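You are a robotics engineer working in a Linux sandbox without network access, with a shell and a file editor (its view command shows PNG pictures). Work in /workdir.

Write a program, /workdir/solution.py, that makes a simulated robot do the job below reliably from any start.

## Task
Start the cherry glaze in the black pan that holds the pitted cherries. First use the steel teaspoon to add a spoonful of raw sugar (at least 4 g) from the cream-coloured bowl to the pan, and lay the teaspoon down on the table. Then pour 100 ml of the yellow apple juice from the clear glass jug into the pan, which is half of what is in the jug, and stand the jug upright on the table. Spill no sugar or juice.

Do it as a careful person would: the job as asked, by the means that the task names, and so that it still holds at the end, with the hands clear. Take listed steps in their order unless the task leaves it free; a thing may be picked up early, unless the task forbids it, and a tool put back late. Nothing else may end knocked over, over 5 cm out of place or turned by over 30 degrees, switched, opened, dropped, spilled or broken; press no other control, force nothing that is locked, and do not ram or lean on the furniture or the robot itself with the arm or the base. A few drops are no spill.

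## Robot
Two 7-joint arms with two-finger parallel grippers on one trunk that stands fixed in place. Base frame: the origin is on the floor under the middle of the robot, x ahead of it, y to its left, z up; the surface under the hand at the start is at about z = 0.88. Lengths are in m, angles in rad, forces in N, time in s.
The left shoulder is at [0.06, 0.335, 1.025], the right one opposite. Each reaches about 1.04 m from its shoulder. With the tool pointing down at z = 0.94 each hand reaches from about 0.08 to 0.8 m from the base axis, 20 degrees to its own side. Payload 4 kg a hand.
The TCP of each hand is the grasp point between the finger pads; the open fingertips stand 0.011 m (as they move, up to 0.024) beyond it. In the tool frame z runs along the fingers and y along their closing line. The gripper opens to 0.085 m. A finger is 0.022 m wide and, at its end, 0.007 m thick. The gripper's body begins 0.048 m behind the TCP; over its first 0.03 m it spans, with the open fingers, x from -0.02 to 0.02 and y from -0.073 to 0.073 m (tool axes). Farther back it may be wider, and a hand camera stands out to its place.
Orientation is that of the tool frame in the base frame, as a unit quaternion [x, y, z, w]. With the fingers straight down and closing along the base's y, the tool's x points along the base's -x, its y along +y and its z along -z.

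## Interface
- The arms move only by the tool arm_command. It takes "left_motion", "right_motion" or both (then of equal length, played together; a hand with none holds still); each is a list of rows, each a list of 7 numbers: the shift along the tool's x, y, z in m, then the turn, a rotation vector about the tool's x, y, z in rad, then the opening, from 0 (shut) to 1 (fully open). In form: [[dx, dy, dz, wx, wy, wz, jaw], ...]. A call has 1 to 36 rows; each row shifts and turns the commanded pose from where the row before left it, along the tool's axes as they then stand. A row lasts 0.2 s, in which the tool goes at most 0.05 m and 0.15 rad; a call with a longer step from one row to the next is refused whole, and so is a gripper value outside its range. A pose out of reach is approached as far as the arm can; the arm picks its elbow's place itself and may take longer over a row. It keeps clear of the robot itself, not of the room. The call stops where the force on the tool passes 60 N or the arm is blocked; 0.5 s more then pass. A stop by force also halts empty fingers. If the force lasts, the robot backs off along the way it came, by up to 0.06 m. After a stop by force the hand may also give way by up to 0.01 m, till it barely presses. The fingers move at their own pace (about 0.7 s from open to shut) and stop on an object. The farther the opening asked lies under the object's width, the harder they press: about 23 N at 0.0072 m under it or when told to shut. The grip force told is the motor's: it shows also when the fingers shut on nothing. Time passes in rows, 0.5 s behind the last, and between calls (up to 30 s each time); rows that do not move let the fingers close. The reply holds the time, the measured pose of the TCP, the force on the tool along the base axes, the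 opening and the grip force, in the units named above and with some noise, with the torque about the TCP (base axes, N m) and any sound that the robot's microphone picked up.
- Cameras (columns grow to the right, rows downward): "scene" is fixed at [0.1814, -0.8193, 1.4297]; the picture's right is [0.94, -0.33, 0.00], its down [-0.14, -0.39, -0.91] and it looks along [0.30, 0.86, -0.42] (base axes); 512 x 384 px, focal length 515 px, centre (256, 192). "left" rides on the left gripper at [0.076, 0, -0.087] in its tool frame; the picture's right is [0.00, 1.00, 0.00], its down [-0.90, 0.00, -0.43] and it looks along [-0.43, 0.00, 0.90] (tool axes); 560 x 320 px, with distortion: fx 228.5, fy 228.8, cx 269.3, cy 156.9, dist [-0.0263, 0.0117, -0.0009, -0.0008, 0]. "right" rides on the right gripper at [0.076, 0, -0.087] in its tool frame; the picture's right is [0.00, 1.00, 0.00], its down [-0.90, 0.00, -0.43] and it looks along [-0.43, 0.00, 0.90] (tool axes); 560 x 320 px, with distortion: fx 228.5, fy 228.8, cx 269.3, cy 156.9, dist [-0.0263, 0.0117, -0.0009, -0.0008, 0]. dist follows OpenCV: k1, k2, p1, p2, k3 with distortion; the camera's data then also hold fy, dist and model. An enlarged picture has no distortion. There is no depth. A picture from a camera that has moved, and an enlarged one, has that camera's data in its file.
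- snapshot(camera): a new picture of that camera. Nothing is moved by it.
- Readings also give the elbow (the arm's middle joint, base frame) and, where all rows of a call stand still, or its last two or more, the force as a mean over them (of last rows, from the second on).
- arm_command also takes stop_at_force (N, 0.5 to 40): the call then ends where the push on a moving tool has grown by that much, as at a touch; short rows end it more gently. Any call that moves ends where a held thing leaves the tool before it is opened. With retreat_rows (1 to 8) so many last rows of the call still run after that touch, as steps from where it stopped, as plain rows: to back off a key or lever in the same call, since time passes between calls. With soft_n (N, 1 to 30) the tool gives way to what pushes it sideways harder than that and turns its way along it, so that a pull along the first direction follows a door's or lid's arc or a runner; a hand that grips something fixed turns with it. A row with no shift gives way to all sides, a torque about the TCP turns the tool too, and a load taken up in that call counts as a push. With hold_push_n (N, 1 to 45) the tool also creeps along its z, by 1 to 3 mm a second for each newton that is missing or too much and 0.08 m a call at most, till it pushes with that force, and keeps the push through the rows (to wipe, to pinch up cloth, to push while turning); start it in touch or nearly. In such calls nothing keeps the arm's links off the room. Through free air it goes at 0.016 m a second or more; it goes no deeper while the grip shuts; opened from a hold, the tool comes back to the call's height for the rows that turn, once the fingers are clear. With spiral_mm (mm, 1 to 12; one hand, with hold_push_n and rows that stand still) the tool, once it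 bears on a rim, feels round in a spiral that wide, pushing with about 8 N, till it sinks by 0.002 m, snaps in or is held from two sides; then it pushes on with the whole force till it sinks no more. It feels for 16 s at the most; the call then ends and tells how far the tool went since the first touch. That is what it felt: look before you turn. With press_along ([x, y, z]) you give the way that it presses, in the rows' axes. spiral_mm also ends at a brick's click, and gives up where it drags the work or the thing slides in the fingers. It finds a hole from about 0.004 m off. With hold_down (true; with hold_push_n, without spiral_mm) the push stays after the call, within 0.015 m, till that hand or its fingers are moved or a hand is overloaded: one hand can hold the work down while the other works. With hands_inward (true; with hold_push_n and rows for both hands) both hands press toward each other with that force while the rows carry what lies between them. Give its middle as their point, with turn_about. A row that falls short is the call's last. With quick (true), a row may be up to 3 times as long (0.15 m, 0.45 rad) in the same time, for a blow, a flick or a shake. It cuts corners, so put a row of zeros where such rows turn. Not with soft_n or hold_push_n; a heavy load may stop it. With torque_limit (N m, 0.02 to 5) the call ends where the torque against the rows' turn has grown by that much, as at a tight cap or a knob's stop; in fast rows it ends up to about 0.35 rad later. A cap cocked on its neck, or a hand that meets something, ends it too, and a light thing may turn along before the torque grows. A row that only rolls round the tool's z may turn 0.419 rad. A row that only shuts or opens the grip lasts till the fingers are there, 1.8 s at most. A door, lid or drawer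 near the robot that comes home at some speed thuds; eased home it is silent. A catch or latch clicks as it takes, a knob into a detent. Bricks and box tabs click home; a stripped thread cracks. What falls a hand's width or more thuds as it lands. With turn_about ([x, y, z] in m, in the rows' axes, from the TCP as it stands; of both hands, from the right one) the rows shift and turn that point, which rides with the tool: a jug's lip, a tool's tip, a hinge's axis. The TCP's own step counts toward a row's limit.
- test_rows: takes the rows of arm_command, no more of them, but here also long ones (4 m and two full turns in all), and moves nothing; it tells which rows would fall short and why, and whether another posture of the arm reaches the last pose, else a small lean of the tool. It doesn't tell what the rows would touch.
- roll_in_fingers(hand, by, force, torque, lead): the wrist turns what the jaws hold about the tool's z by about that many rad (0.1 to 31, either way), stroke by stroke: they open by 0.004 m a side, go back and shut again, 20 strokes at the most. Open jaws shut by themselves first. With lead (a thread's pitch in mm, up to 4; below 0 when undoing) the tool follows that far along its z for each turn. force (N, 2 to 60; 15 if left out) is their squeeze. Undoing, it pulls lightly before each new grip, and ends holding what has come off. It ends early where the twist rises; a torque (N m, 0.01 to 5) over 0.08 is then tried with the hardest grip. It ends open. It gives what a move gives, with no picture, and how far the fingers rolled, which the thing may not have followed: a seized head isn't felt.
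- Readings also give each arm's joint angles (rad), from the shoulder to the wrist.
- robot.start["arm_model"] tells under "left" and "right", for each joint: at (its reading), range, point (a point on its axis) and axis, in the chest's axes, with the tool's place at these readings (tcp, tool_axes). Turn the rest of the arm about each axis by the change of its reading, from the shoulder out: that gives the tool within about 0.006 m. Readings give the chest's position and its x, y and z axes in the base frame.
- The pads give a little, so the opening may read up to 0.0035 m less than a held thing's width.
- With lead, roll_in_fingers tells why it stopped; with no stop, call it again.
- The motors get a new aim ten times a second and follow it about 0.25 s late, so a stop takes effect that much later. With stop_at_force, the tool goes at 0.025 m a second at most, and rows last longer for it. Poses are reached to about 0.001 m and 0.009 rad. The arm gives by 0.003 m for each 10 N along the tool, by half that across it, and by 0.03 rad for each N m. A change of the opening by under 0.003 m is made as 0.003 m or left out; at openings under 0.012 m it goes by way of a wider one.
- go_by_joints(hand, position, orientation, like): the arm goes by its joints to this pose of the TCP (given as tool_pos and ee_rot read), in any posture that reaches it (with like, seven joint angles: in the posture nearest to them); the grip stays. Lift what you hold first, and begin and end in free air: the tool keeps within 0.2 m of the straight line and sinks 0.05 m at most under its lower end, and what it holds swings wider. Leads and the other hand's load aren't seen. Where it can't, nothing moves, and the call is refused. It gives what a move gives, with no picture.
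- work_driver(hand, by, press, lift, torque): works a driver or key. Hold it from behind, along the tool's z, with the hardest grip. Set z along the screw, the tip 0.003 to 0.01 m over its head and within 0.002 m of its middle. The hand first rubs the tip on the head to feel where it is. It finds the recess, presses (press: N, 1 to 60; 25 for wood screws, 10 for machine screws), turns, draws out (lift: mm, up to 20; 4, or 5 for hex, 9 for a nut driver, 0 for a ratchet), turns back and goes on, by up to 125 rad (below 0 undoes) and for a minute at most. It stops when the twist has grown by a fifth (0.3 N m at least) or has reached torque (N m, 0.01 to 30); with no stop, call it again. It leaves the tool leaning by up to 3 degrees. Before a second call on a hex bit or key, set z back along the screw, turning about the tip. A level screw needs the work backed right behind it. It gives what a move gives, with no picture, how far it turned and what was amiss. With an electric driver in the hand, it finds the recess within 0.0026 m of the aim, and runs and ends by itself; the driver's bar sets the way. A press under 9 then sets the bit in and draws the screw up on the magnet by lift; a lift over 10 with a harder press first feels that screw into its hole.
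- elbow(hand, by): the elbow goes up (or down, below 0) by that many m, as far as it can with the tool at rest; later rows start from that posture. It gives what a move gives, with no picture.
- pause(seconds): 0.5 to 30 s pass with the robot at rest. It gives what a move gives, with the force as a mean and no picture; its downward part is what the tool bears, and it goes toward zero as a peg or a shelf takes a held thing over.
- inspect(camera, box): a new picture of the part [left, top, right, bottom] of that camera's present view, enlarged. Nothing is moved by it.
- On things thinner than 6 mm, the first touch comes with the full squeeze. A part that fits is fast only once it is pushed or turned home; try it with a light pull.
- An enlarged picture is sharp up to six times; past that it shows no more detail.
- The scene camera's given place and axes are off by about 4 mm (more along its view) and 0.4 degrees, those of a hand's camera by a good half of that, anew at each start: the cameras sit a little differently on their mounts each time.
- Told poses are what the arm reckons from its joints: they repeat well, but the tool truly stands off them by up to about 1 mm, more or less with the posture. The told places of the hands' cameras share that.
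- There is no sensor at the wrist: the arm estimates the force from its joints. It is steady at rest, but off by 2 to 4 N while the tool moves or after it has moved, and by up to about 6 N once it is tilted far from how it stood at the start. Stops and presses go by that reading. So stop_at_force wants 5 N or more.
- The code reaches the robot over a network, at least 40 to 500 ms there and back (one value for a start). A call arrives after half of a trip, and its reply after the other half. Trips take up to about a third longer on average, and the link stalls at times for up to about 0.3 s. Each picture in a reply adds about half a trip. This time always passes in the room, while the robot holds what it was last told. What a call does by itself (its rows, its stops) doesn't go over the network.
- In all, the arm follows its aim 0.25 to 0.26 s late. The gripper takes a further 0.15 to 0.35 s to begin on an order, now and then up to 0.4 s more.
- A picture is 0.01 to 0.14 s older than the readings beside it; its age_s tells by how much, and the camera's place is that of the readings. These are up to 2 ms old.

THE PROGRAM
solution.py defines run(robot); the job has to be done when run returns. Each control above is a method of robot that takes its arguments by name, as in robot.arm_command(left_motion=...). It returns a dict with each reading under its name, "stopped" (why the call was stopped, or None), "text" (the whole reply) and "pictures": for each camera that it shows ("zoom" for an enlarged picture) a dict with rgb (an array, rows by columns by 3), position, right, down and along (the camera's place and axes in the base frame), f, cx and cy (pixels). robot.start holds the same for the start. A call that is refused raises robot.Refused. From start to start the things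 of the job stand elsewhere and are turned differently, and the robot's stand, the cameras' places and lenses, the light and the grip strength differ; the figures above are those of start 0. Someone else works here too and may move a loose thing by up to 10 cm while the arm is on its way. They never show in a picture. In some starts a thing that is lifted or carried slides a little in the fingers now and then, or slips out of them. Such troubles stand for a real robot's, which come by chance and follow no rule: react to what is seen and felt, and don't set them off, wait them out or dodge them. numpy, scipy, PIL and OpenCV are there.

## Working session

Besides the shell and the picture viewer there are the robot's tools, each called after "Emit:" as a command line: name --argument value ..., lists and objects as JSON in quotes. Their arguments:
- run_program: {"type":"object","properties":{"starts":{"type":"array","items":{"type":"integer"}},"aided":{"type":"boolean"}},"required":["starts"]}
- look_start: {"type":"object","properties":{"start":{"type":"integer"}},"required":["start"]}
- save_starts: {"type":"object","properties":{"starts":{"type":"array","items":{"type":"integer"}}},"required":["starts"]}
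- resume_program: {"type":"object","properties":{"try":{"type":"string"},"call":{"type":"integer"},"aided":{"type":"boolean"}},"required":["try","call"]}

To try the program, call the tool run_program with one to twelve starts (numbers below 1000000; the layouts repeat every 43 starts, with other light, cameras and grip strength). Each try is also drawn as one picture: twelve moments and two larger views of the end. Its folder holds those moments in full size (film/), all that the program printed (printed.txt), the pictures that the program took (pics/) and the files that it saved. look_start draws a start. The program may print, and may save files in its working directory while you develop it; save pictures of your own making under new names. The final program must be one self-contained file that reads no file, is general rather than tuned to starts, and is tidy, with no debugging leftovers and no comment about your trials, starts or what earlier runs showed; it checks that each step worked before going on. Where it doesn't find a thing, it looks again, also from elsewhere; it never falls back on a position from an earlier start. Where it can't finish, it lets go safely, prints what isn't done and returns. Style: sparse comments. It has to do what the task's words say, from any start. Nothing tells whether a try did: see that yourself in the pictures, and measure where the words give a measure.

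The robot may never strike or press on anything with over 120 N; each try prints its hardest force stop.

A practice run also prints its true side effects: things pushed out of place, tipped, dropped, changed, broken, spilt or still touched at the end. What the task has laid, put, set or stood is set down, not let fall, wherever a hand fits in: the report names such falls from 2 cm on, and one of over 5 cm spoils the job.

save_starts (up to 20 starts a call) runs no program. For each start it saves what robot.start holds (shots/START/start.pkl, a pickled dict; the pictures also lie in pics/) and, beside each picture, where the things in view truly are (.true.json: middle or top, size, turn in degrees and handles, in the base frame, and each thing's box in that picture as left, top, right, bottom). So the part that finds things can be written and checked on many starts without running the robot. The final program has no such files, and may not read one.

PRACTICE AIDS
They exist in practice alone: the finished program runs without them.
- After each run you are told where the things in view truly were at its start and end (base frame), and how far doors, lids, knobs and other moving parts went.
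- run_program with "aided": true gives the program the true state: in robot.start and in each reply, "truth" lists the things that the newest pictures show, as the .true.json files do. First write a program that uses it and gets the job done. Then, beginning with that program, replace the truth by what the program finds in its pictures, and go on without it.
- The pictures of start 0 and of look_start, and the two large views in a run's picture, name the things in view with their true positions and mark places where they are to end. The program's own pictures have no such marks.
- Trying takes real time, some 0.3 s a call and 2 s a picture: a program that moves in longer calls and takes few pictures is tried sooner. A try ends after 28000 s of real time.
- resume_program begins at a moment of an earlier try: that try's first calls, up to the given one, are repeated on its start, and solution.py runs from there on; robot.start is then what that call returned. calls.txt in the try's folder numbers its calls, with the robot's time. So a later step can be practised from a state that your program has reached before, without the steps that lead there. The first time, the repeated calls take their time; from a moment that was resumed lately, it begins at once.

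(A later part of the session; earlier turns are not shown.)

Emit:
run_program --starts '[144,151]'

```text
start 144: the program ran to its end; ended at 153 s after 90 calls; force stops 0; side effects: none; picture: runs/039_start144/film.png
truly, at the start (base frame, m): teaspoon middle [0.393, 0.252, 0.887], turned 162.0 degrees; cream sugar bowl middle [0.56, 0.2, 0.905], turned -90.0 degrees; black pan middle [0.48, -0.095, 0.933], turned -90.0 degrees; wooden table top [0.6, 0.05, 0.88], turned -90.0 degrees; glass juice jug middle [0.58, -0.263, 0.948], turned -90.0 degrees; pitted cherry middle [0.427, 0.022, 0.895], turned -2.0 degrees; pitted cherry middle [0.455, 0.022, 0.895], turned -78.0 degrees; pitted cherry middle [0.486, 0.019, 0.896], turned -159.0 degrees; pitted cherry middle [0.527, 0.003, 0.895], turned 81.0 degrees; pitted cherry middle [0.55, -0.003, 0.895], turned 153.0 degrees; pitted cherry middle [0.437, 0.043, 0.895], turned -30.0 degrees; pitted cherry middle [0.518, 0.024, 0.895], turned 127.0 degrees; pitted cherry middle [0.469, 0.048, 0.895], turned -103.0 degrees; pitted cherry middle [0.543, 0.022, 0.895], turned 50.0 degrees; pitted cherry middle [0.494, 0.046, 0.895], turned 180.0 degrees; pitted cherry middle [0.455, 0.064, 0.895], turned 32.0 degrees
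truly, at the end (base frame, m): teaspoon middle [0.396, 0.25, 0.887], turned -106.0 degrees; cream sugar bowl middle [0.559, 0.197, 0.905], turned -91.0 degrees; black pan middle [0.48, -0.095, 0.933], turned -90.0 degrees; wooden table top [0.6, 0.05, 0.88], turned -90.0 degrees; glass juice jug middle [0.584, -0.26, 0.948], turned -90.0 degrees; lime middle [0.75, -0.344, 0.924], turned -87.0 degrees; lime middle [0.784, -0.292, 0.925], turned -92.0 degrees; lime middle [0.764, -0.421, 0.925], turned -90.0 degrees; green apple middle [0.811, -0.365, 0.935], turned -90.0 degrees; red cherry middle [0.655, 0.343, 0.896], turned 160.0 degrees; red cherry middle [0.673, 0.363, 0.896], turned 110.0 degrees; cherry stone middle [0.644, 0.486, 0.887], turned -43.0 degrees; red cherry middle [0.661, 0.317, 0.896], turned -149.0 degrees; cherry stone middle [0.643, 0.498, 0.887], turned -90.0 degrees; steel stone dish middle [0.655, 0.49, 0.895], turned -90.0 degrees; cherry stone middle [0.655, 0.494, 0.887], turned 98.0 degrees
Done, with 103 ml of juice poured

start 151: the program ran to its end; ended at 246 s after 117 calls; force stops 0; side effects: none; picture: runs/039_start151/film.png
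truly, at the start (base frame, m): teaspoon middle [0.395, 0.34, 0.887], turned 140.0 degrees; cream sugar bowl middle [0.56, 0.2, 0.905], turned -90.0 degrees; black pan middle [0.48, -0.095, 0.933], turned -90.0 degrees; wooden table top [0.6, 0.05, 0.88], turned -90.0 degrees; glass juice jug middle [0.58, -0.263, 0.948], turned -90.0 degrees; pitted cherry middle [0.455, 0.064, 0.895], turned 32.0 degrees; pitted cherry middle [0.481, 0.071, 0.895], turned -51.0 degrees; pitted cherry middle [0.437, 0.043, 0.895], turned -30.0 degrees; pitted cherry middle [0.469, 0.048, 0.895], turned -103.0 degrees; pitted cherry middle [0.513, 0.063, 0.895], turned -143.0 degrees; pitted cherry middle [0.494, 0.046, 0.895], turned 180.0 degrees; pitted cherry middle [0.427, 0.021, 0.895], turned -2.0 degrees; pitted cherry middle [0.455, 0.022, 0.895], turned -78.0 degrees; pitted cherry middle [0.533, 0.048, 0.895], turned 102.0 degrees; pitted cherry middle [0.486, 0.019, 0.896], turned -159.0 degrees; pitted cherry middle [0.518, 0.024, 0.895], turned 127.0 degrees
truly, at the end (base frame, m): teaspoon middle [0.402, 0.311, 0.887], turned -105.0 degrees; cream sugar bowl middle [0.559, 0.198, 0.905], turned -91.0 degrees; black pan middle [0.48, -0.095, 0.933], turned -90.0 degrees; wooden table top [0.6, 0.05, 0.88], turned -90.0 degrees; glass juice jug middle [0.579, -0.263, 0.948], turned -89.0 degrees; lime middle [0.75, -0.345, 0.924], turned -87.0 degrees; lime middle [0.783, -0.292, 0.925], turned -92.0 degrees; lime middle [0.764, -0.421, 0.925], turned -90.0 degrees; green apple middle [0.811, -0.365, 0.935], turned -90.0 degrees; red cherry middle [0.655, 0.343, 0.896], turned 160.0 degrees; red cherry middle [0.673, 0.363, 0.896], turned 110.0 degrees; red cherry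 middle [0.661, 0.317, 0.896], turned -149.0 degrees; cherry stone middle [0.643, 0.498, 0.887], turned -90.0 degrees; steel stone dish middle [0.655, 0.49, 0.895], turned -90.0 degrees; red cherry middle [0.685, 0.334, 0.896], turned -100.0 degrees; cherry stone middle [0.656, 0.506, 0.887], turned 51.0 degrees
Trouble: stopped in row 13 (left hand): the held thing left the tool; the commanded pose is now the measured one
The left arm keeps its posture: it found no way there; nothing moved
Done, with 100 ml of juice poured
```

```bash
cd /workdir; python3 v/t24.py 039_start144 039_start151; python3 v/t34.py 039_start144 039_start151; awk '{printf "%s:%s:%s  ",$1,$2,substr($4,1,5)}' runs/039_start151/calls.txt | cut -c1-1500
```

```text
039_start144 gauge ['103'] wet 26 s 44.7 [1. 3.] tilt 47.9 | 44.8 [ 1. -1.] tilt 48.3 POURED 101
039_start151 gauge ['100'] wet 30 s 47.8 [0. 3.] tilt 47.8 | 47.8 [1. 1.] tilt 47.5 POURED 100
039_start144 GRIP [ 1. -0. -1.] | 022 [-0. -0.  2.][-8. -2.  0.] L0.00 B0.94 0.79 | L0.00 | L0.78 | L0.78 | L0.03
039_start151 GRIP [ 1. -1.  0.] | 051 [-5. -0. -1.][-2.  1.  0.] L0.02 B0.77 0.62 | 052 [-5. -0. -1.][-2.  1.  0.] L0.02 B0.77 0.62 | L0.67 | L0.67 | L0.02
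1:2.7:arm_c  2:3.8:arm_c  3:5.5:arm_c  4:5.8:snaps  5:17.2:arm_c  6:20.5:arm_c  7:20.9:snaps  8:23.0:arm_c  9:23.4:snaps  10:25.3:arm_c  11:26.6:pause  12:30.0:arm_c  13:31.0:arm_c  14:33.0:arm_c  15:34.4:arm_c  16:37.8:arm_c  17:39.6:arm_c  18:41.4:arm_c  19:48.6:arm_c  20:48.9:snaps  21:50.8:arm_c  22:51.8:arm_c  23:52.2:snaps  24:63.4:arm_c  25:64.4:arm_c  26:64.7:snaps  27:66.9:arm_c  28:67.2:snaps  29:69.2:arm_c  30:70.5:pause  31:73.8:arm_c  32:74.8:arm_c  33:76.8:arm_c  34:78.5:arm_c  35:84.1:arm_c  36:84.5:snaps  37:88.0:arm_c  38:93.3:arm_c  39:93.7:snaps  40:94.3:snaps  41:96.4:arm_c  42:97.8:arm_c  43:105.9:arm_c  44:107.1:arm_c  45:111.5:arm_c  46:111.9:snaps  47:112.4:snaps  48:120.6:arm_c  49:125.9:arm_c  50:127.2:pause  51:130.8:arm_c  52:131.1:snaps  53:135.7:arm_c  54:137.3:arm_c  55:138.6:pause  56:143.6:arm_c  57:145.4:arm_c  58:147.5:arm_c  59:149.5:arm_c  60:156.6:go_by  61:159.8:arm_c  62:160.2:snaps  63:163.2:arm_c  64:164.3:arm_c  65:164.6:snaps  66:166.7:arm_c  67:167.0:snaps  68:169.2:arm_c  69:170.2:arm_c  70:170.5:snaps  71:171.1:inspe  72:172.4:arm_c  73:175.8:arm_c  74:176.2:snaps  75:176.8:snaps  76:180.2:arm_c  77:182.1:arm_c  78:184.1:arm_c  79:184.5:snaps  80:186.2:arm_c  81:187.6:pause  82:187.9:snaps  83:190.9:arm_c  84:192.2:pause  85:192.6:snaps  86:193.3:snaps  87:197.5:arm_c  88:198.8:arm_c  89:200.1:pause  90:200.5:snaps  91:203.4:arm_c  92:204.4:arm_c  93:205.8:pause  94:206.1:snaps  95:207.7:arm_c  96:209.1:pause  97:209.4:snaps  98:
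```

View /workdir/runs/039_start151/film.png

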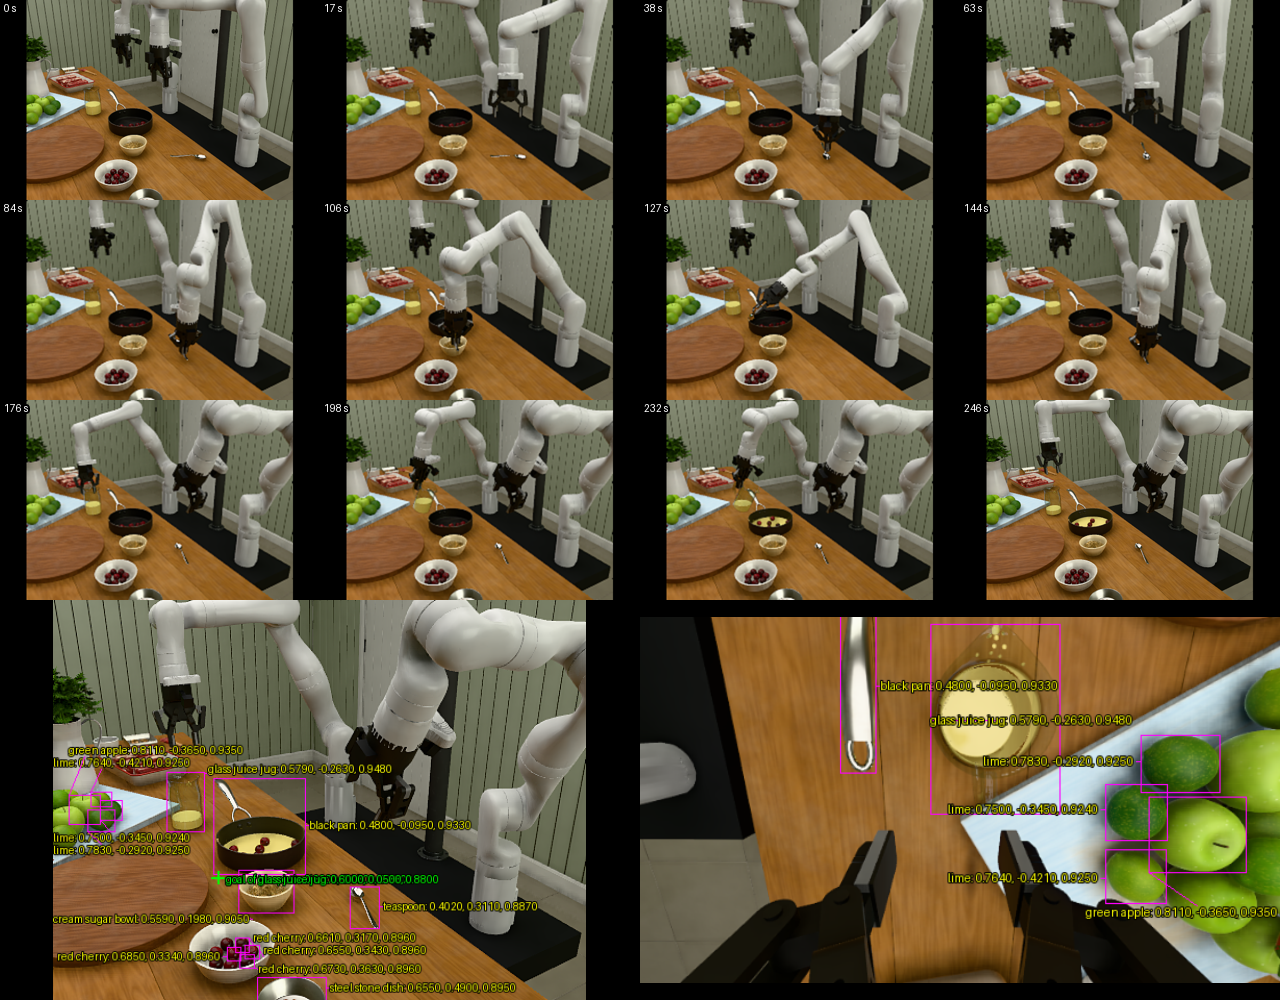

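Emit:
run_program --starts '[152,153,154,155,156,157,158,159,160,161]'

```text
start 152: the program ran to its end; ended at 173 s after 92 calls; force stops 0; side effects: none; picture: runs/040_start152/film.png
truly, at the start (base frame, m): teaspoon middle [0.479, 0.217, 0.887], turned -76.0 degrees; cream sugar bowl middle [0.66, 0.15, 0.905], turned -90.0 degrees; black pan middle [0.58, -0.145, 0.933], turned -90.0 degrees; wooden table top [0.7, 0.0, 0.88], turned -90.0 degrees; glass juice jug middle [0.68, -0.313, 0.948], turned -90.0 degrees; pitted cherry middle [0.527, -0.029, 0.895], turned -2.0 degrees; pitted cherry middle [0.555, -0.028, 0.895], turned -78.0 degrees; pitted cherry middle [0.537, -0.007, 0.895], turned -30.0 degrees; pitted cherry middle [0.586, -0.031, 0.896], turned -159.0 degrees; pitted cherry middle [0.569, -0.002, 0.895], turned -103.0 degrees; pitted cherry middle [0.555, 0.014, 0.895], turned 32.0 degrees; pitted cherry middle [0.627, -0.047, 0.895], turned 81.0 degrees; pitted cherry middle [0.594, -0.004, 0.895], turned 180.0 degrees; pitted cherry middle [0.618, -0.026, 0.895], turned 127.0 degrees; pitted cherry middle [0.581, 0.021, 0.895], turned -51.0 degrees; pitted cherry middle [0.65, -0.054, 0.895], turned 153.0 degrees
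truly, at the end (base frame, m): teaspoon middle [0.497, 0.217, 0.887], turned -106.0 degrees; cream sugar bowl middle [0.659, 0.146, 0.905], turned -91.0 degrees; black pan middle [0.58, -0.145, 0.933], turned -90.0 degrees; wooden table top [0.7, 0.0, 0.88], turned -90.0 degrees; glass juice jug middle [0.682, -0.311, 0.948], turned -90.0 degrees; lime middle [0.85, -0.395, 0.924], turned -87.0 degrees; lime middle [0.883, -0.342, 0.925], turned -92.0 degrees; lime middle [0.864, -0.471, 0.925], turned -90.0 degrees; green apple middle [0.911, -0.415, 0.935], turned -90.0 degrees; green apple middle [0.959, -0.348, 0.936], turned -90.0 degrees; lime middle [0.964, -0.437, 0.961], turned -75.0 degrees; green apple middle [0.946, -0.492, 0.934], turned -90.0 degrees; pitted cherry middle [0.596, -0.063, 0.897], turned -83.0 degrees; pitted cherry middle [0.626, -0.057, 0.896], turned 173.0 degrees; lime middle [0.985, -0.405, 0.924], turned -91.0 degrees; lime middle [0.977, -0.278, 0.926], turned -93.0 degrees
Done, with 95 ml of juice poured

start 153: the program ran to its end; ended at 146 s after 94 calls; force stops 0; side effects: none; picture: runs/040_start153/film.png
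truly, at the start (base frame, m): teaspoon middle [0.466, 0.27, 0.887], turned -142.0 degrees; cream sugar bowl middle [0.66, 0.2, 0.905], turned -90.0 degrees; black pan middle [0.58, -0.095, 0.933], turned -90.0 degrees; wooden table top [0.7, 0.05, 0.88], turned -90.0 degrees; glass juice jug middle [0.68, -0.263, 0.948], turned -90.0 degrees; pitted cherry middle [0.537, 0.043, 0.895], turned -30.0 degrees; pitted cherry middle [0.527, 0.021, 0.895], turned -2.0 degrees; pitted cherry middle [0.555, 0.064, 0.895], turned 32.0 degrees; pitted cherry middle [0.569, 0.048, 0.895], turned -103.0 degrees; pitted cherry middle [0.555, 0.022, 0.895], turned -78.0 degrees; pitted cherry middle [0.581, 0.071, 0.895], turned -51.0 degrees; pitted cherry middle [0.594, 0.046, 0.895], turned 180.0 degrees; pitted cherry middle [0.586, 0.019, 0.896], turned -159.0 degrees; pitted cherry middle [0.613, 0.063, 0.895], turned -143.0 degrees; pitted cherry middle [0.627, 0.003, 0.895], turned 81.0 degrees; pitted cherry middle [0.618, 0.024, 0.895], turned 127.0 degrees
truly, at the end (base frame, m): teaspoon middle [0.495, 0.27, 0.887], turned -105.0 degrees; cream sugar bowl middle [0.66, 0.2, 0.905], turned -89.0 degrees; black pan middle [0.58, -0.095, 0.933], turned -90.0 degrees; wooden table top [0.7, 0.05, 0.88], turned -90.0 degrees; glass juice jug middle [0.681, -0.257, 0.948], turned -90.0 degrees; lime middle [0.85, -0.345, 0.924], turned -87.0 degrees; lime middle [0.883, -0.292, 0.925], turned -92.0 degrees; lime middle [0.864, -0.421, 0.925], turned -90.0 degrees; green apple middle [0.911, -0.365, 0.935], turned -90.0 degrees; pitted cherry middle [0.655, -0.039, 0.896], turned 53.0 degrees; green apple middle [0.959, -0.298, 0.936], turned -90.0 degrees; lime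 middle [0.964, -0.387, 0.961], turned -75.0 degrees; green apple middle [0.946, -0.442, 0.934], turned -90.0 degrees; pitted cherry middle [0.566, -0.019, 0.895], turned 88.0 degrees; pitted cherry middle [0.633, -0.007, 0.895], turned -166.0 degrees; lime middle [0.977, -0.228, 0.926], turned -93.0 degrees
Done, with 100 ml of juice poured

start 154: the program ran to its end; ended at 176 s after 110 calls; force stops 0; side effects: none; picture: runs/040_start154/film.png
truly, at the start (base frame, m): teaspoon middle [0.479, 0.263, 0.887], turned 84.0 degrees; cream sugar bowl middle [0.61, 0.2, 0.905], turned -90.0 degrees; black pan middle [0.53, -0.095, 0.933], turned -90.0 degrees; wooden table top [0.65, 0.05, 0.88], turned -90.0 degrees; glass juice jug middle [0.63, -0.263, 0.948], turned -90.0 degrees; pitted cherry middle [0.477, 0.021, 0.895], turned -2.0 degrees; pitted cherry middle [0.505, 0.022, 0.895], turned -78.0 degrees; pitted cherry middle [0.487, 0.043, 0.895], turned -30.0 degrees; pitted cherry middle [0.505, 0.064, 0.895], turned 32.0 degrees; pitted cherry middle [0.536, 0.019, 0.896], turned -159.0 degrees; pitted cherry middle [0.531, 0.071, 0.895], turned -51.0 degrees; pitted cherry middle [0.519, 0.048, 0.895], turned -103.0 degrees; pitted cherry middle [0.577, 0.003, 0.895], turned 81.0 degrees; pitted cherry middle [0.544, 0.046, 0.895], turned 180.0 degrees; pitted cherry middle [0.568, 0.024, 0.895], turned 127.0 degrees; pitted cherry middle [0.563, 0.063, 0.895], turned -143.0 degrees
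truly, at the end (base frame, m): teaspoon middle [0.463, 0.419, 0.887], turned -106.0 degrees; cream sugar bowl middle [0.609, 0.197, 0.905], turned -91.0 degrees; black pan middle [0.53, -0.095, 0.933], turned -90.0 degrees; wooden table top [0.65, 0.05, 0.88], turned -90.0 degrees; glass juice jug middle [0.63, -0.259, 0.948], turned -89.0 degrees; lime middle [0.8, -0.345, 0.924], turned -87.0 degrees; lime middle [0.833, -0.292, 0.925], turned -92.0 degrees; lime middle [0.814, -0.421, 0.925], turned -90.0 degrees; green apple middle [0.861, -0.365, 0.935], turned -90.0 degrees; pitted cherry middle [0.555, -0.053, 0.901], turned 133.0 degrees; pitted cherry middle [0.576, -0.03, 0.896], turned -134.0 degrees; green apple middle [0.909, -0.298, 0.936], turned -90.0 degrees; lime middle [0.914, -0.387, 0.961], turned -75.0 degrees; red cherry middle [0.705, 0.343, 0.896], turned 160.0 degrees; green apple middle [0.896, -0.442, 0.934], turned -90.0 degrees; red cherry middle [0.711, 0.317, 0.896], turned -149.0 degrees
Done, with 104 ml of juice poured

start 155: the program ran to its end; ended at 179 s after 113 calls; force stops 0; side effects: none; picture: runs/040_start155/film.png
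truly, at the start (base frame, m): teaspoon middle [0.413, 0.346, 0.887], turned 9.0 degrees; cream sugar bowl middle [0.61, 0.25, 0.905], turned -90.0 degrees; black pan middle [0.53, -0.045, 0.933], turned -90.0 degrees; wooden table top [0.65, 0.1, 0.88], turned -90.0 degrees; glass juice jug middle [0.63, -0.213, 0.948], turned -90.0 degrees; pitted cherry middle [0.505, 0.114, 0.895], turned 32.0 degrees; pitted cherry middle [0.487, 0.093, 0.895], turned -30.0 degrees; pitted cherry middle [0.531, 0.121, 0.895], turned -51.0 degrees; pitted cherry middle [0.477, 0.071, 0.895], turned -2.0 degrees; pitted cherry middle [0.519, 0.098, 0.895], turned -103.0 degrees; pitted cherry middle [0.505, 0.072, 0.895], turned -78.0 degrees; pitted cherry middle [0.544, 0.096, 0.895], turned 180.0 degrees; pitted cherry middle [0.563, 0.113, 0.895], turned -143.0 degrees; pitted cherry middle [0.536, 0.069, 0.896], turned -159.0 degrees; pitted cherry middle [0.583, 0.098, 0.895], turned 102.0 degrees; pitted cherry middle [0.568, 0.074, 0.895], turned 127.0 degrees
truly, at the end (base frame, m): teaspoon middle [0.451, 0.356, 0.887], turned -105.0 degrees; cream sugar bowl middle [0.61, 0.25, 0.905], turned -90.0 degrees; black pan middle [0.53, -0.045, 0.933], turned -90.0 degrees; wooden table top [0.65, 0.1, 0.88], turned -90.0 degrees; glass juice jug middle [0.632, -0.211, 0.948], turned -92.0 degrees; lime middle [0.8, -0.295, 0.924], turned -87.0 degrees; lime middle [0.833, -0.242, 0.925], turned -92.0 degrees; lime middle [0.814, -0.371, 0.925], turned -90.0 degrees; green apple middle [0.861, -0.315, 0.935], turned -90.0 degrees; pitted cherry middle [0.602, 0.009, 0.895], turned -126.0 degrees; green apple middle [0.909, -0.248, 0.936], turned -90.0 degrees; lime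 middle [0.914, -0.337, 0.961], turned -75.0 degrees; red cherry middle [0.705, 0.393, 0.896], turned 160.0 degrees; red cherry middle [0.711, 0.367, 0.896], turned -149.0 degrees; green apple middle [0.896, -0.392, 0.934], turned -90.0 degrees; red cherry middle [0.723, 0.413, 0.896], turned 110.0 degrees
Trouble: stopped in row 1 (left hand): the held thing left the tool; the commanded pose is now the measured one
Done, with 101 ml of juice poured

start 156: the program ran to its end; ended at 327 s after 179 calls; force stops 0; side effects: none; picture: runs/040_start156/film.png
truly, at the start (base frame, m): teaspoon middle [0.437, 0.29, 0.887], turned 105.0 degrees; cream sugar bowl middle [0.604, 0.149, 0.905], turned 5.0 degrees; black pan middle [0.58, -0.145, 0.933], turned -90.0 degrees; wooden table top [0.7, 0.0, 0.88], turned -90.0 degrees; glass juice jug middle [0.68, -0.313, 0.948], turned -90.0 degrees; pitted cherry middle [0.527, -0.029, 0.895], turned -2.0 degrees; pitted cherry middle [0.555, -0.028, 0.895], turned -78.0 degrees; pitted cherry middle [0.537, -0.007, 0.895], turned -30.0 degrees; pitted cherry middle [0.586, -0.031, 0.896], turned -159.0 degrees; pitted cherry middle [0.569, -0.002, 0.895], turned -103.0 degrees; pitted cherry middle [0.555, 0.014, 0.895], turned 32.0 degrees; pitted cherry middle [0.594, -0.004, 0.895], turned 180.0 degrees; pitted cherry middle [0.627, -0.047, 0.895], turned 81.0 degrees; pitted cherry middle [0.618, -0.026, 0.895], turned 127.0 degrees; pitted cherry middle [0.581, 0.021, 0.895], turned -51.0 degrees; pitted cherry middle [0.65, -0.054, 0.895], turned 153.0 degrees
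truly, at the end (base frame, m): teaspoon middle [0.549, 0.299, 0.887], turned -105.0 degrees; cream sugar bowl middle [0.602, 0.145, 0.905], turned 5.0 degrees; black pan middle [0.58, -0.145, 0.933], turned -90.0 degrees; wooden table top [0.7, 0.0, 0.88], turned -90.0 degrees; glass juice jug middle [0.682, -0.311, 0.948], turned -90.0 degrees; lime middle [0.85, -0.395, 0.924], turned -87.0 degrees; lime middle [0.883, -0.342, 0.925], turned -92.0 degrees; lime middle [0.864, -0.471, 0.925], turned -90.0 degrees; green apple middle [0.911, -0.415, 0.935], turned -90.0 degrees; pitted cherry middle [0.603, -0.128, 0.896], turned -80.0 degrees; pitted cherry middle [0.573, -0.134, 0.895], turned -164.0 degrees; pitted cherry middle [0.624, -0.121, 0.895], turned -154.0 degrees; pitted cherry middle [0.648, -0.094, 0.896], turned -158.0 degrees; green apple middle [0.959, -0.348, 0.936], turned -90.0 degrees; lime middle [0.964, -0.437, 0.961], turned -75.0 degrees; green apple middle [0.946, -0.492, 0.934], turned -90.0 degrees
Done, with 97 ml of juice poured

start 157: the program ran to its end; ended at 174 s after 94 calls; force stops 0; side effects: none; picture: runs/040_start157/film.png
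truly, at the start (base frame, m): teaspoon middle [0.512, 0.358, 0.887], turned 64.0 degrees; cream sugar bowl middle [0.66, 0.2, 0.905], turned -90.0 degrees; black pan middle [0.58, -0.095, 0.933], turned -90.0 degrees; wooden table top [0.7, 0.05, 0.88], turned -90.0 degrees; glass juice jug middle [0.68, -0.263, 0.948], turned -90.0 degrees; pitted cherry middle [0.555, 0.064, 0.895], turned 32.0 degrees; pitted cherry middle [0.537, 0.043, 0.895], turned -30.0 degrees; pitted cherry middle [0.527, 0.021, 0.895], turned -2.0 degrees; pitted cherry middle [0.581, 0.071, 0.895], turned -51.0 degrees; pitted cherry middle [0.569, 0.048, 0.895], turned -103.0 degrees; pitted cherry middle [0.555, 0.022, 0.895], turned -78.0 degrees; pitted cherry middle [0.594, 0.046, 0.895], turned 180.0 degrees; pitted cherry middle [0.613, 0.063, 0.895], turned -143.0 degrees; pitted cherry middle [0.586, 0.019, 0.896], turned -159.0 degrees; pitted cherry middle [0.633, 0.048, 0.895], turned 102.0 degrees; pitted cherry middle [0.618, 0.024, 0.895], turned 127.0 degrees
truly, at the end (base frame, m): teaspoon middle [0.508, 0.352, 0.887], turned -106.0 degrees; cream sugar bowl middle [0.66, 0.2, 0.905], turned -91.0 degrees; black pan middle [0.58, -0.095, 0.933], turned -90.0 degrees; wooden table top [0.7, 0.05, 0.88], turned -90.0 degrees; glass juice jug middle [0.679, -0.262, 0.948], turned -90.0 degrees; lime middle [0.85, -0.345, 0.924], turned -87.0 degrees; lime middle [0.883, -0.292, 0.925], turned -92.0 degrees; lime middle [0.864, -0.421, 0.925], turned -90.0 degrees; green apple middle [0.911, -0.365, 0.935], turned -90.0 degrees; pitted cherry middle [0.652, -0.041, 0.895], turned 20.0 degrees; pitted cherry middle [0.567, -0.047, 0.897], turned -155.0 degrees;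 green apple middle [0.959, -0.298, 0.936], turned -90.0 degrees; lime middle [0.964, -0.387, 0.961], turned -75.0 degrees; green apple middle [0.946, -0.442, 0.934], turned -90.0 degrees; pitted cherry middle [0.61, -0.008, 0.897], turned 10.0 degrees; lime middle [0.985, -0.355, 0.924], turned -91.0 degrees
Done, with 109 ml of juice poured

start 158: the program ran to its end; ended at 237 s after 138 calls; force stops 0; side effects: none; picture: runs/040_start158/film.png
truly, at the start (base frame, m): teaspoon middle [0.432, 0.307, 0.887], turned -61.0 degrees; cream sugar bowl middle [0.56, 0.2, 0.905], turned -90.0 degrees; black pan middle [0.48, -0.095, 0.933], turned -90.0 degrees; glass juice jug middle [0.58, -0.263, 0.948], turned -90.0 degrees; pitted cherry middle [0.427, 0.022, 0.895], turned -2.0 degrees; pitted cherry middle [0.455, 0.022, 0.895], turned -78.0 degrees; pitted cherry middle [0.437, 0.043, 0.895], turned -30.0 degrees; pitted cherry middle [0.486, 0.019, 0.896], turned -159.0 degrees; pitted cherry middle [0.469, 0.048, 0.895], turned -103.0 degrees; pitted cherry middle [0.455, 0.064, 0.895], turned 32.0 degrees; pitted cherry middle [0.527, 0.003, 0.895], turned 81.0 degrees; pitted cherry middle [0.494, 0.046, 0.895], turned 180.0 degrees; pitted cherry middle [0.518, 0.024, 0.895], turned 127.0 degrees; pitted cherry middle [0.55, -0.003, 0.895], turned 153.0 degrees; pitted cherry middle [0.481, 0.071, 0.895], turned -51.0 degrees; pitted cherry middle [0.543, 0.022, 0.895], turned 50.0 degrees
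truly, at the end (base frame, m): teaspoon middle [0.432, 0.305, 0.887], turned -105.0 degrees; cream sugar bowl middle [0.559, 0.197, 0.905], turned -91.0 degrees; black pan middle [0.48, -0.095, 0.933], turned -90.0 degrees; wooden table top [0.6, 0.05, 0.88], turned -90.0 degrees; glass juice jug middle [0.58, -0.265, 0.948], turned -91.0 degrees; lime middle [0.75, -0.344, 0.924], turned -87.0 degrees; lime middle [0.784, -0.292, 0.925], turned -92.0 degrees; lime middle [0.764, -0.421, 0.925], turned -90.0 degrees; green apple middle [0.811, -0.365, 0.935], turned -90.0 degrees; pitted cherry middle [0.506, -0.082, 0.895], turned 167.0 degrees; red cherry middle [0.655, 0.343, 0.896], turned 160.0 degrees; pitted cherry middle [0.449, -0.074, 0.896], turned 161.0 degrees; red cherry middle [0.673, 0.363, 0.896], turned 110.0 degrees; cherry stone middle [0.644, 0.486, 0.887], turned -43.0 degrees; red cherry middle [0.661, 0.317, 0.896], turned -149.0 degrees; cherry stone middle [0.643, 0.498, 0.887], turned -90.0 degrees
Trouble: the teaspoon has slipped in the fingers
Trouble: the teaspoon has slipped in the fingers
Done, with 96 ml of juice poured

start 159: the program ran to its end; ended at 166 s after 91 calls; force stops 0; side effects: none; picture: runs/040_start159/film.png
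truly, at the start (base frame, m): teaspoon middle [0.558, 0.302, 0.887], turned -137.0 degrees; cream sugar bowl middle [0.66, 0.15, 0.905], turned -90.0 degrees; black pan middle [0.58, -0.145, 0.933], turned -90.0 degrees; wooden table top [0.7, 0.0, 0.88], turned -90.0 degrees; glass juice jug middle [0.68, -0.313, 0.948], turned -90.0 degrees; pitted cherry middle [0.537, -0.007, 0.895], turned -30.0 degrees; pitted cherry middle [0.527, -0.029, 0.895], turned -2.0 degrees; pitted cherry middle [0.555, 0.014, 0.895], turned 32.0 degrees; pitted cherry middle [0.569, -0.002, 0.895], turned -103.0 degrees; pitted cherry middle [0.581, 0.021, 0.895], turned -51.0 degrees; pitted cherry middle [0.555, -0.028, 0.895], turned -78.0 degrees; pitted cherry middle [0.594, -0.004, 0.895], turned 180.0 degrees; pitted cherry middle [0.586, -0.031, 0.896], turned -159.0 degrees; pitted cherry middle [0.613, 0.013, 0.895], turned -143.0 degrees; pitted cherry middle [0.618, -0.026, 0.895], turned 127.0 degrees; pitted cherry middle [0.633, -0.002, 0.895], turned 102.0 degrees
truly, at the end (base frame, m): teaspoon middle [0.556, 0.302, 0.887], turned -105.0 degrees; cream sugar bowl middle [0.659, 0.147, 0.905], turned -90.0 degrees; black pan middle [0.58, -0.145, 0.933], turned -90.0 degrees; wooden table top [0.7, 0.0, 0.88], turned -90.0 degrees; glass juice jug middle [0.681, -0.31, 0.948], turned -92.0 degrees; lime middle [0.85, -0.395, 0.924], turned -87.0 degrees; lime middle [0.883, -0.342, 0.925], turned -92.0 degrees; lime middle [0.864, -0.471, 0.925], turned -90.0 degrees; green apple middle [0.911, -0.415, 0.935], turned -90.0 degrees; pitted cherry middle [0.565, -0.123, 0.896], turned 122.0 degrees; pitted cherry middle [0.647, -0.098, 0.895], turned 42.0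 degrees; green apple middle [0.959, -0.348, 0.936], turned -90.0 degrees; lime middle [0.964, -0.437, 0.961], turned -75.0 degrees; green apple middle [0.946, -0.492, 0.934], turned -90.0 degrees; pitted cherry middle [0.583, -0.051, 0.898], turned 159.0 degrees; lime middle [0.985, -0.405, 0.924], turned -91.0 degrees
Done, with 100 ml of juice poured

start 160: the program ran to its end; ended at 172 s after 95 calls; force stops 0; side effects: none; picture: runs/040_start160/film.png
truly, at the start (base frame, m): teaspoon middle [0.48, 0.346, 0.887], turned -147.0 degrees; cream sugar bowl middle [0.61, 0.2, 0.905], turned -90.0 degrees; black pan middle [0.53, -0.095, 0.933], turned -90.0 degrees; wooden table top [0.65, 0.05, 0.88], turned -90.0 degrees; glass juice jug middle [0.63, -0.263, 0.948], turned -90.0 degrees; pitted cherry middle [0.477, 0.021, 0.895], turned -2.0 degrees; pitted cherry middle [0.505, 0.022, 0.895], turned -78.0 degrees; pitted cherry middle [0.536, 0.019, 0.896], turned -159.0 degrees; pitted cherry middle [0.487, 0.043, 0.895], turned -30.0 degrees; pitted cherry middle [0.577, 0.003, 0.895], turned 81.0 degrees; pitted cherry middle [0.519, 0.048, 0.895], turned -103.0 degrees; pitted cherry middle [0.568, 0.024, 0.895], turned 127.0 degrees; pitted cherry middle [0.6, -0.004, 0.895], turned 153.0 degrees; pitted cherry middle [0.544, 0.046, 0.895], turned 180.0 degrees; pitted cherry middle [0.505, 0.064, 0.895], turned 32.0 degrees; pitted cherry middle [0.593, 0.022, 0.895], turned 50.0 degrees
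truly, at the end (base frame, m): teaspoon middle [0.482, 0.348, 0.887], turned -105.0 degrees; cream sugar bowl middle [0.61, 0.2, 0.905], turned -90.0 degrees; black pan middle [0.53, -0.095, 0.933], turned -90.0 degrees; wooden table top [0.65, 0.05, 0.88], turned -90.0 degrees; glass juice jug middle [0.628, -0.257, 0.948], turned -90.0 degrees; lime middle [0.8, -0.345, 0.924], turned -87.0 degrees; lime middle [0.833, -0.292, 0.925], turned -92.0 degrees; lime middle [0.814, -0.421, 0.925], turned -90.0 degrees; green apple middle [0.861, -0.365, 0.935], turned -90.0 degrees; green apple middle [0.909, -0.298, 0.936], turned -90.0 degrees; lime middle [0.914, -0.387, 0.961], turned -75.0 degrees; pitted cherry middle [0.593, -0.015, 0.896], turned 149.0 degrees; red cherry middle [0.705, 0.343, 0.896], turned 160.0 degrees; green apple middle [0.896, -0.442, 0.934], turned -90.0 degrees; red cherry middle [0.711, 0.317, 0.896], turned -149.0 degrees; red cherry middle [0.723, 0.363, 0.896], turned 110.0 degrees
Done, with 102 ml of juice poured

start 161: the program ran to its end; ended at 294 s after 162 calls; force stops 0; side effects: none; picture: runs/040_start161/film.png
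truly, at the start (base frame, m): teaspoon middle [0.402, 0.319, 0.887], turned -41.0 degrees; cream sugar bowl middle [0.56, 0.25, 0.905], turned -90.0 degrees; black pan middle [0.48, -0.045, 0.933], turned -90.0 degrees; wooden table top [0.6, 0.1, 0.88], turned -90.0 degrees; glass juice jug middle [0.58, -0.213, 0.948], turned -90.0 degrees; pitted cherry middle [0.455, 0.114, 0.895], turned 32.0 degrees; pitted cherry middle [0.481, 0.121, 0.895], turned -51.0 degrees; pitted cherry middle [0.437, 0.093, 0.895], turned -30.0 degrees; pitted cherry middle [0.469, 0.098, 0.895], turned -103.0 degrees; pitted cherry middle [0.427, 0.071, 0.895], turned -2.0 degrees; pitted cherry middle [0.513, 0.113, 0.895], turned -143.0 degrees; pitted cherry middle [0.494, 0.096, 0.895], turned 180.0 degrees; pitted cherry middle [0.455, 0.072, 0.895], turned -78.0 degrees; pitted cherry middle [0.486, 0.069, 0.896], turned -159.0 degrees; pitted cherry middle [0.533, 0.098, 0.895], turned 102.0 degrees; pitted cherry middle [0.518, 0.074, 0.895], turned 127.0 degrees
truly, at the end (base frame, m): teaspoon middle [0.4, 0.32, 0.887], turned -106.0 degrees; cream sugar bowl middle [0.559, 0.248, 0.905], turned -91.0 degrees; black pan middle [0.48, -0.045, 0.933], turned -90.0 degrees; wooden table top [0.6, 0.1, 0.88], turned -90.0 degrees; glass juice jug middle [0.58, -0.207, 0.948], turned -91.0 degrees; lime middle [0.75, -0.295, 0.924], turned -87.0 degrees; lime middle [0.783, -0.242, 0.925], turned -92.0 degrees; lime middle [0.764, -0.371, 0.925], turned -90.0 degrees; green apple middle [0.811, -0.315, 0.935], turned -90.0 degrees; red cherry middle [0.655, 0.393, 0.896], turned 160.0 degrees; pitted cherry middle [0.546, -0.004, 0.895], turned -32.0 degrees; red cherry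 middle [0.661, 0.367, 0.896], turned -149.0 degrees; red cherry middle [0.673, 0.413, 0.896], turned 110.0 degrees; red cherry middle [0.685, 0.384, 0.896], turned -100.0 degrees; white cherry bowl middle [0.685, 0.385, 0.901], turned -90.0 degrees; red cherry middle [0.684, 0.354, 0.896], turned -90.0 degrees
Done, with 107 ml of juice poured
```

```bash
cd /workdir; cmp solution.py dev/final_v4.py && cmp solution.py runs/040_start161/solution.py && echo same; R=$(cd runs; ls -d 040_*); python3 v/t24.py $R; python3 v/t34.py $R; python3 v/t15.py $R; python3 - <<'E'
import cv2,glob,numpy as np
t=[]
for r in sorted(glob.glob('/workdir/runs/040_*')):
    a=cv2.resize(cv2.imread(sorted(glob.glob(r+'/film/*.png'))[-1]),(400,300),interpolation=cv2.INTER_AREA)
    cv2.putText(a,r[-3:],(4,20),0,0.7,(0,255,255),2); t.append(a)
t+=[t[0]*0]*2
cv2.imwrite('/workdir/v/ends040.png',np.vstack([np.hstack(t[i:i+4]) for i in (0,4,8)]))
E
grep -n "open(\|DBG\|truth\|pickle" solution.py
```

```text
same
040_start152 gauge ['95'] wet 31 s 48.4 [1. 2.] tilt 48.2 | 48.1 [ 2. -1.] tilt 47.3 POURED 96
040_start153 gauge ['100'] wet 26 s 48.3 [6. 4.] tilt 47.4 | 48.2 [ 6. -1.] tilt 47.2 POURED 97
040_start154 gauge ['104'] wet 26 s 48.1 [5. 5.] tilt 48.3 | 48.4 [5. 2.] tilt 48.2 POURED 100
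040_start155 gauge ['101'] wet 26 s 45.9 [ 1. -3.] tilt 48.6 | 45.6 [ 4. -4.] tilt 45.2 POURED 96
040_start156 gauge ['97'] wet 152 s 48.0 [-0. -1.] tilt 48.2 | 48.0 [ 1. -4.] tilt 47.1 POURED 88 | 48.9 [6. 1.] tilt 42.0 POURED 91 | 54.9 [10.  5.] tilt 42.1 POURED 90 | 43.0 [10.  5.] tilt 30.4 POURED 92 | 48.1 [ 3. -4.] tilt 45.2 POURED 90 | 50.6 [ 3. -5.] tilt 48.0 POURED 98
040_start157 gauge ['109'] wet 29 s 48.0 [2. 1.] tilt 47.8 | 47.8 [ 2. -3.] tilt 47.2 POURED 102
040_start158 gauge ['96'] wet 29 s 47.7 [ 2. -1.] tilt 47.5 | 48.1 [ 5. -4.] tilt 44.5 POURED 95
040_start159 gauge ['100'] wet 29 s 48.1 [2. 3.] tilt 48.4 | 48.0 [ 2. -0.] tilt 47.9 POURED 96
040_start160 gauge ['102'] wet 30 s 48.4 [5. 3.] tilt 48.7 | 48.2 [ 6. -1.] tilt 48.2 POURED 96
040_start161 gauge ['107'] wet 143 s 47.4 [2. 4.] tilt 47.9 | 47.2 [3. 1.] tilt 47.1 POURED 86 | 48.6 [3. 3.] tilt 48.0 POURED 85 | 48.4 [3. 2.] tilt 48.2 POURED 103
040_start152 GRIP [-1. -1. -4.] | 024 [ 0. -0.  0.][ 0. -0. -1.] L0.00 B0.94 0.75 | L0.00 | L0.70 | L0.71 | L0.01
040_start153 GRIP [-0. -1. -1.] | 025 [-0.  0.  2.][-4. -1. -0.] L0.00 B0.92 0.67 | L0.00 | L0.73 | L0.73 | L0.01
040_start154 GRIP [ 1. -3.  3.] | 042 [-0. -0.  5.][-6. -4. -2.] L0.00 B0.96 0.56 | L0.00 | L0.84 | L0.82 | L0.04
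040_start155 GRIP [-3. -0. -9.] | GRIP [-1. -1.  1.] | 047 [-0. -0.  3.][-2. -2. -1.] L0.00 B0.94 0.59 | L0.00 | L0.83 | L0.82 | L0.01
040_start156 GRIP [ 2.  2. -0.] | 045 [-0. -0.  0.][1. 0. 0.] L0.00 B0.93 0.78 | L0.00 | L0.73 | L0.73 | L0.01
040_start157 GRIP [ 1.  1. -1.] | 023 [-0. -0.  0.][ 0.  0. -2.] L0.00 B0.88 0.69 | L0.00 | L0.59 | L0.58 | L0.08
040_start158 GRIP [ -1.  -1. -10.] | GRIP [-0. -1. -9.] | GRIP [ -0.  -1. -10.] | 080 [-0.  0. -7.][-3.  6.  1.] L0.00 B0.86 0.67 | L0.00 | L0.72 | L0.73 | L0.02
040_start159 GRIP [ 1. -1.  1.] | 022 [-0.  0.  3.][-3. -1.  0.] L0.00 B0.87 0.73 | L0.00 | L0.61 | L0.62 | L0.02
040_start160 GRIP [ 2.  0. -2.] | 024 [-0. -0. -0.][-5. -0. -0.] L0.00 B0.95 0.52 | L0.00 | L0.78 | L0.77 | L0.04
040_start161 GRIP [1. 2. 2.] | 025 [-0. -0.  4.][-1. -3. -0.] L0.00 B0.98 0.84 | L0.00 | L0.77 | L0.75 | L0.02
040_start152 pours at ['145.8'] levels [50.9, 51.4, 27.6]
040_start153 pours at ['124.0'] levels [50.4, 49.9, 65.1, 25.6]
040_start154 pours at ['153.7'] levels [52.2, 51.6, 66.7, 26.5]
040_start155 pours at ['156.6'] levels [49.1, 48.8, 24.0]
040_start156 pours at ['178.7', '196.9', '217.4', '300.6'] levels [47.9, 48.7, 26.8, 26.1, 24.0]
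040_start157 pours at ['148.7'] levels [49.3, 49.1, 22.4]
040_start158 pours at ['211.4'] levels [51.1, 51.4]
040_start159 pours at ['140.8'] levels [51.5, 51.9, 26.8]
040_start160 pours at ['146.6'] levels [51.0, 51.2, 25.8]
040_start161 pours at ['154.6', '252.5'] levels [52.9, 52.3, 31.8, 31.8, 31.0, 26.5]
```

View /workdir/v/a.png

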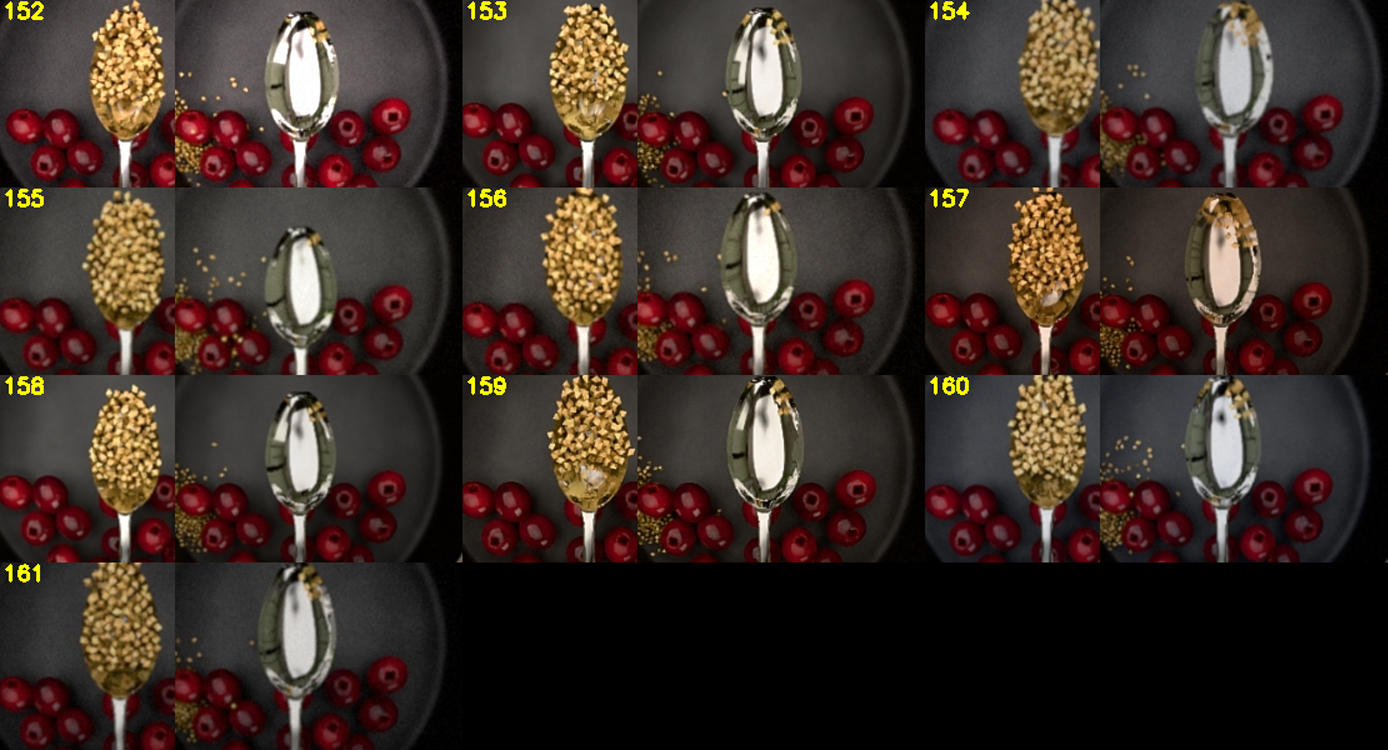

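View /workdir/v/ends040.png

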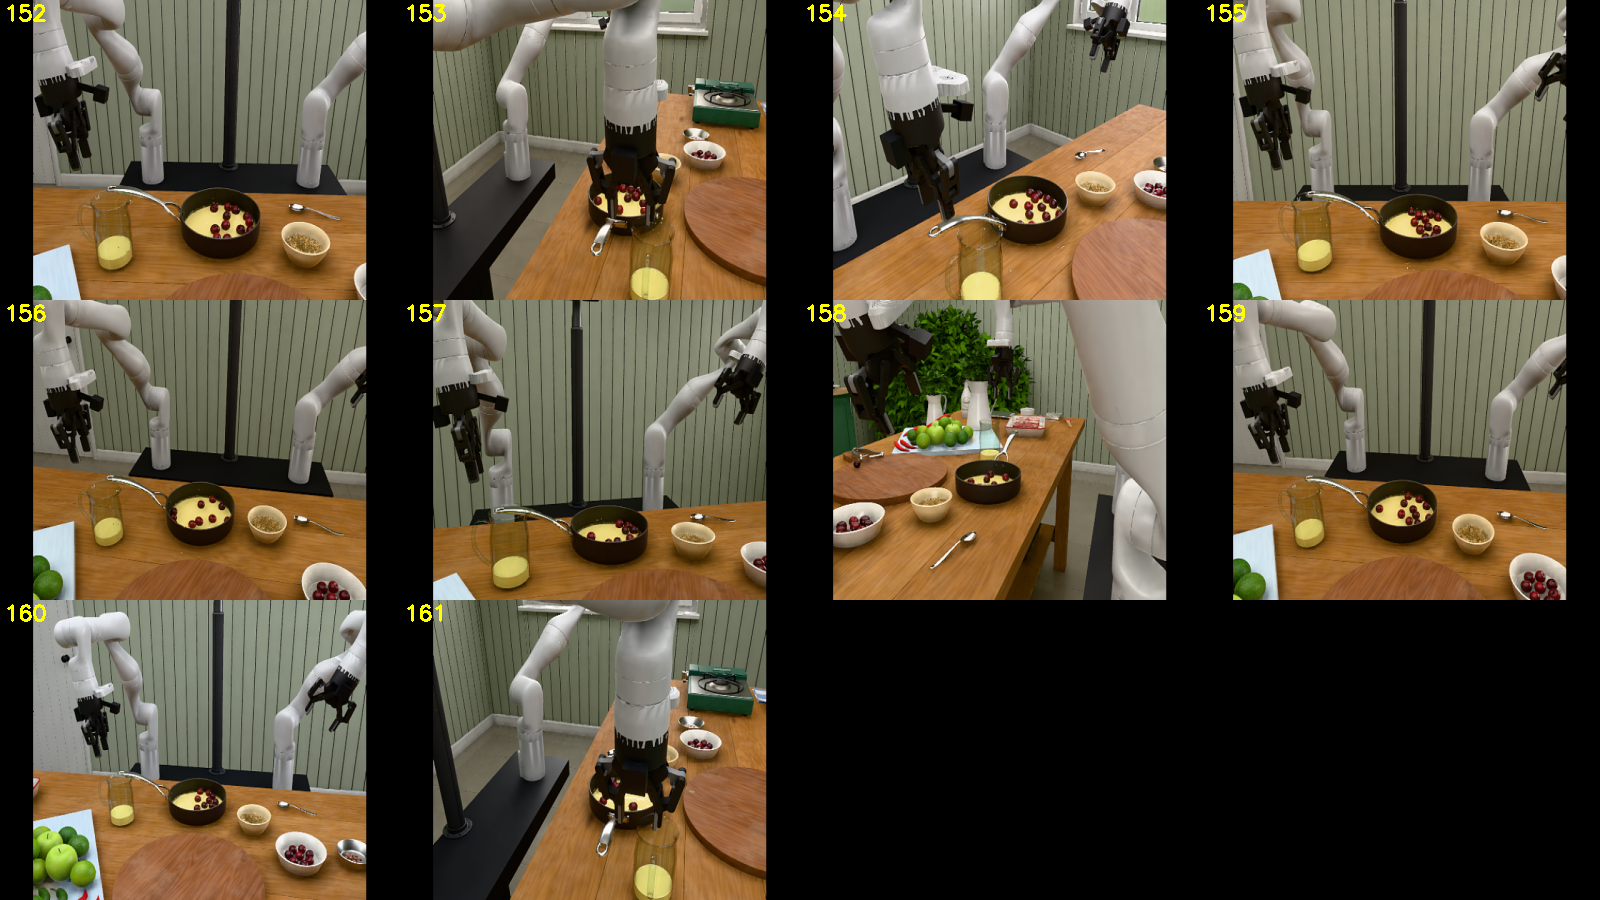

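```bash
cd /workdir; python3 - <<'E'
import cv2,glob,numpy as np
t=[]
for n in (154,155,156,161):
    a=cv2.imread(sorted(glob.glob('/workdir/runs/040_start%d/film/*.png'%n))[-1]); h,w=a.shape[:2]
    a=cv2.resize(a[int(h*.55):,int(w*.2):int(w*.8)],(760,428),interpolation=cv2.INTER_CUBIC)
    cv2.putText(a,str(n),(4,20),0,0.7,(0,255,255),2); t.append(a)
cv2.imwrite('/workdir/v/c.png',np.vstack([np.hstack(t[:2]),np.hstack(t[2:])]))
E
```

```text
(no output)
```

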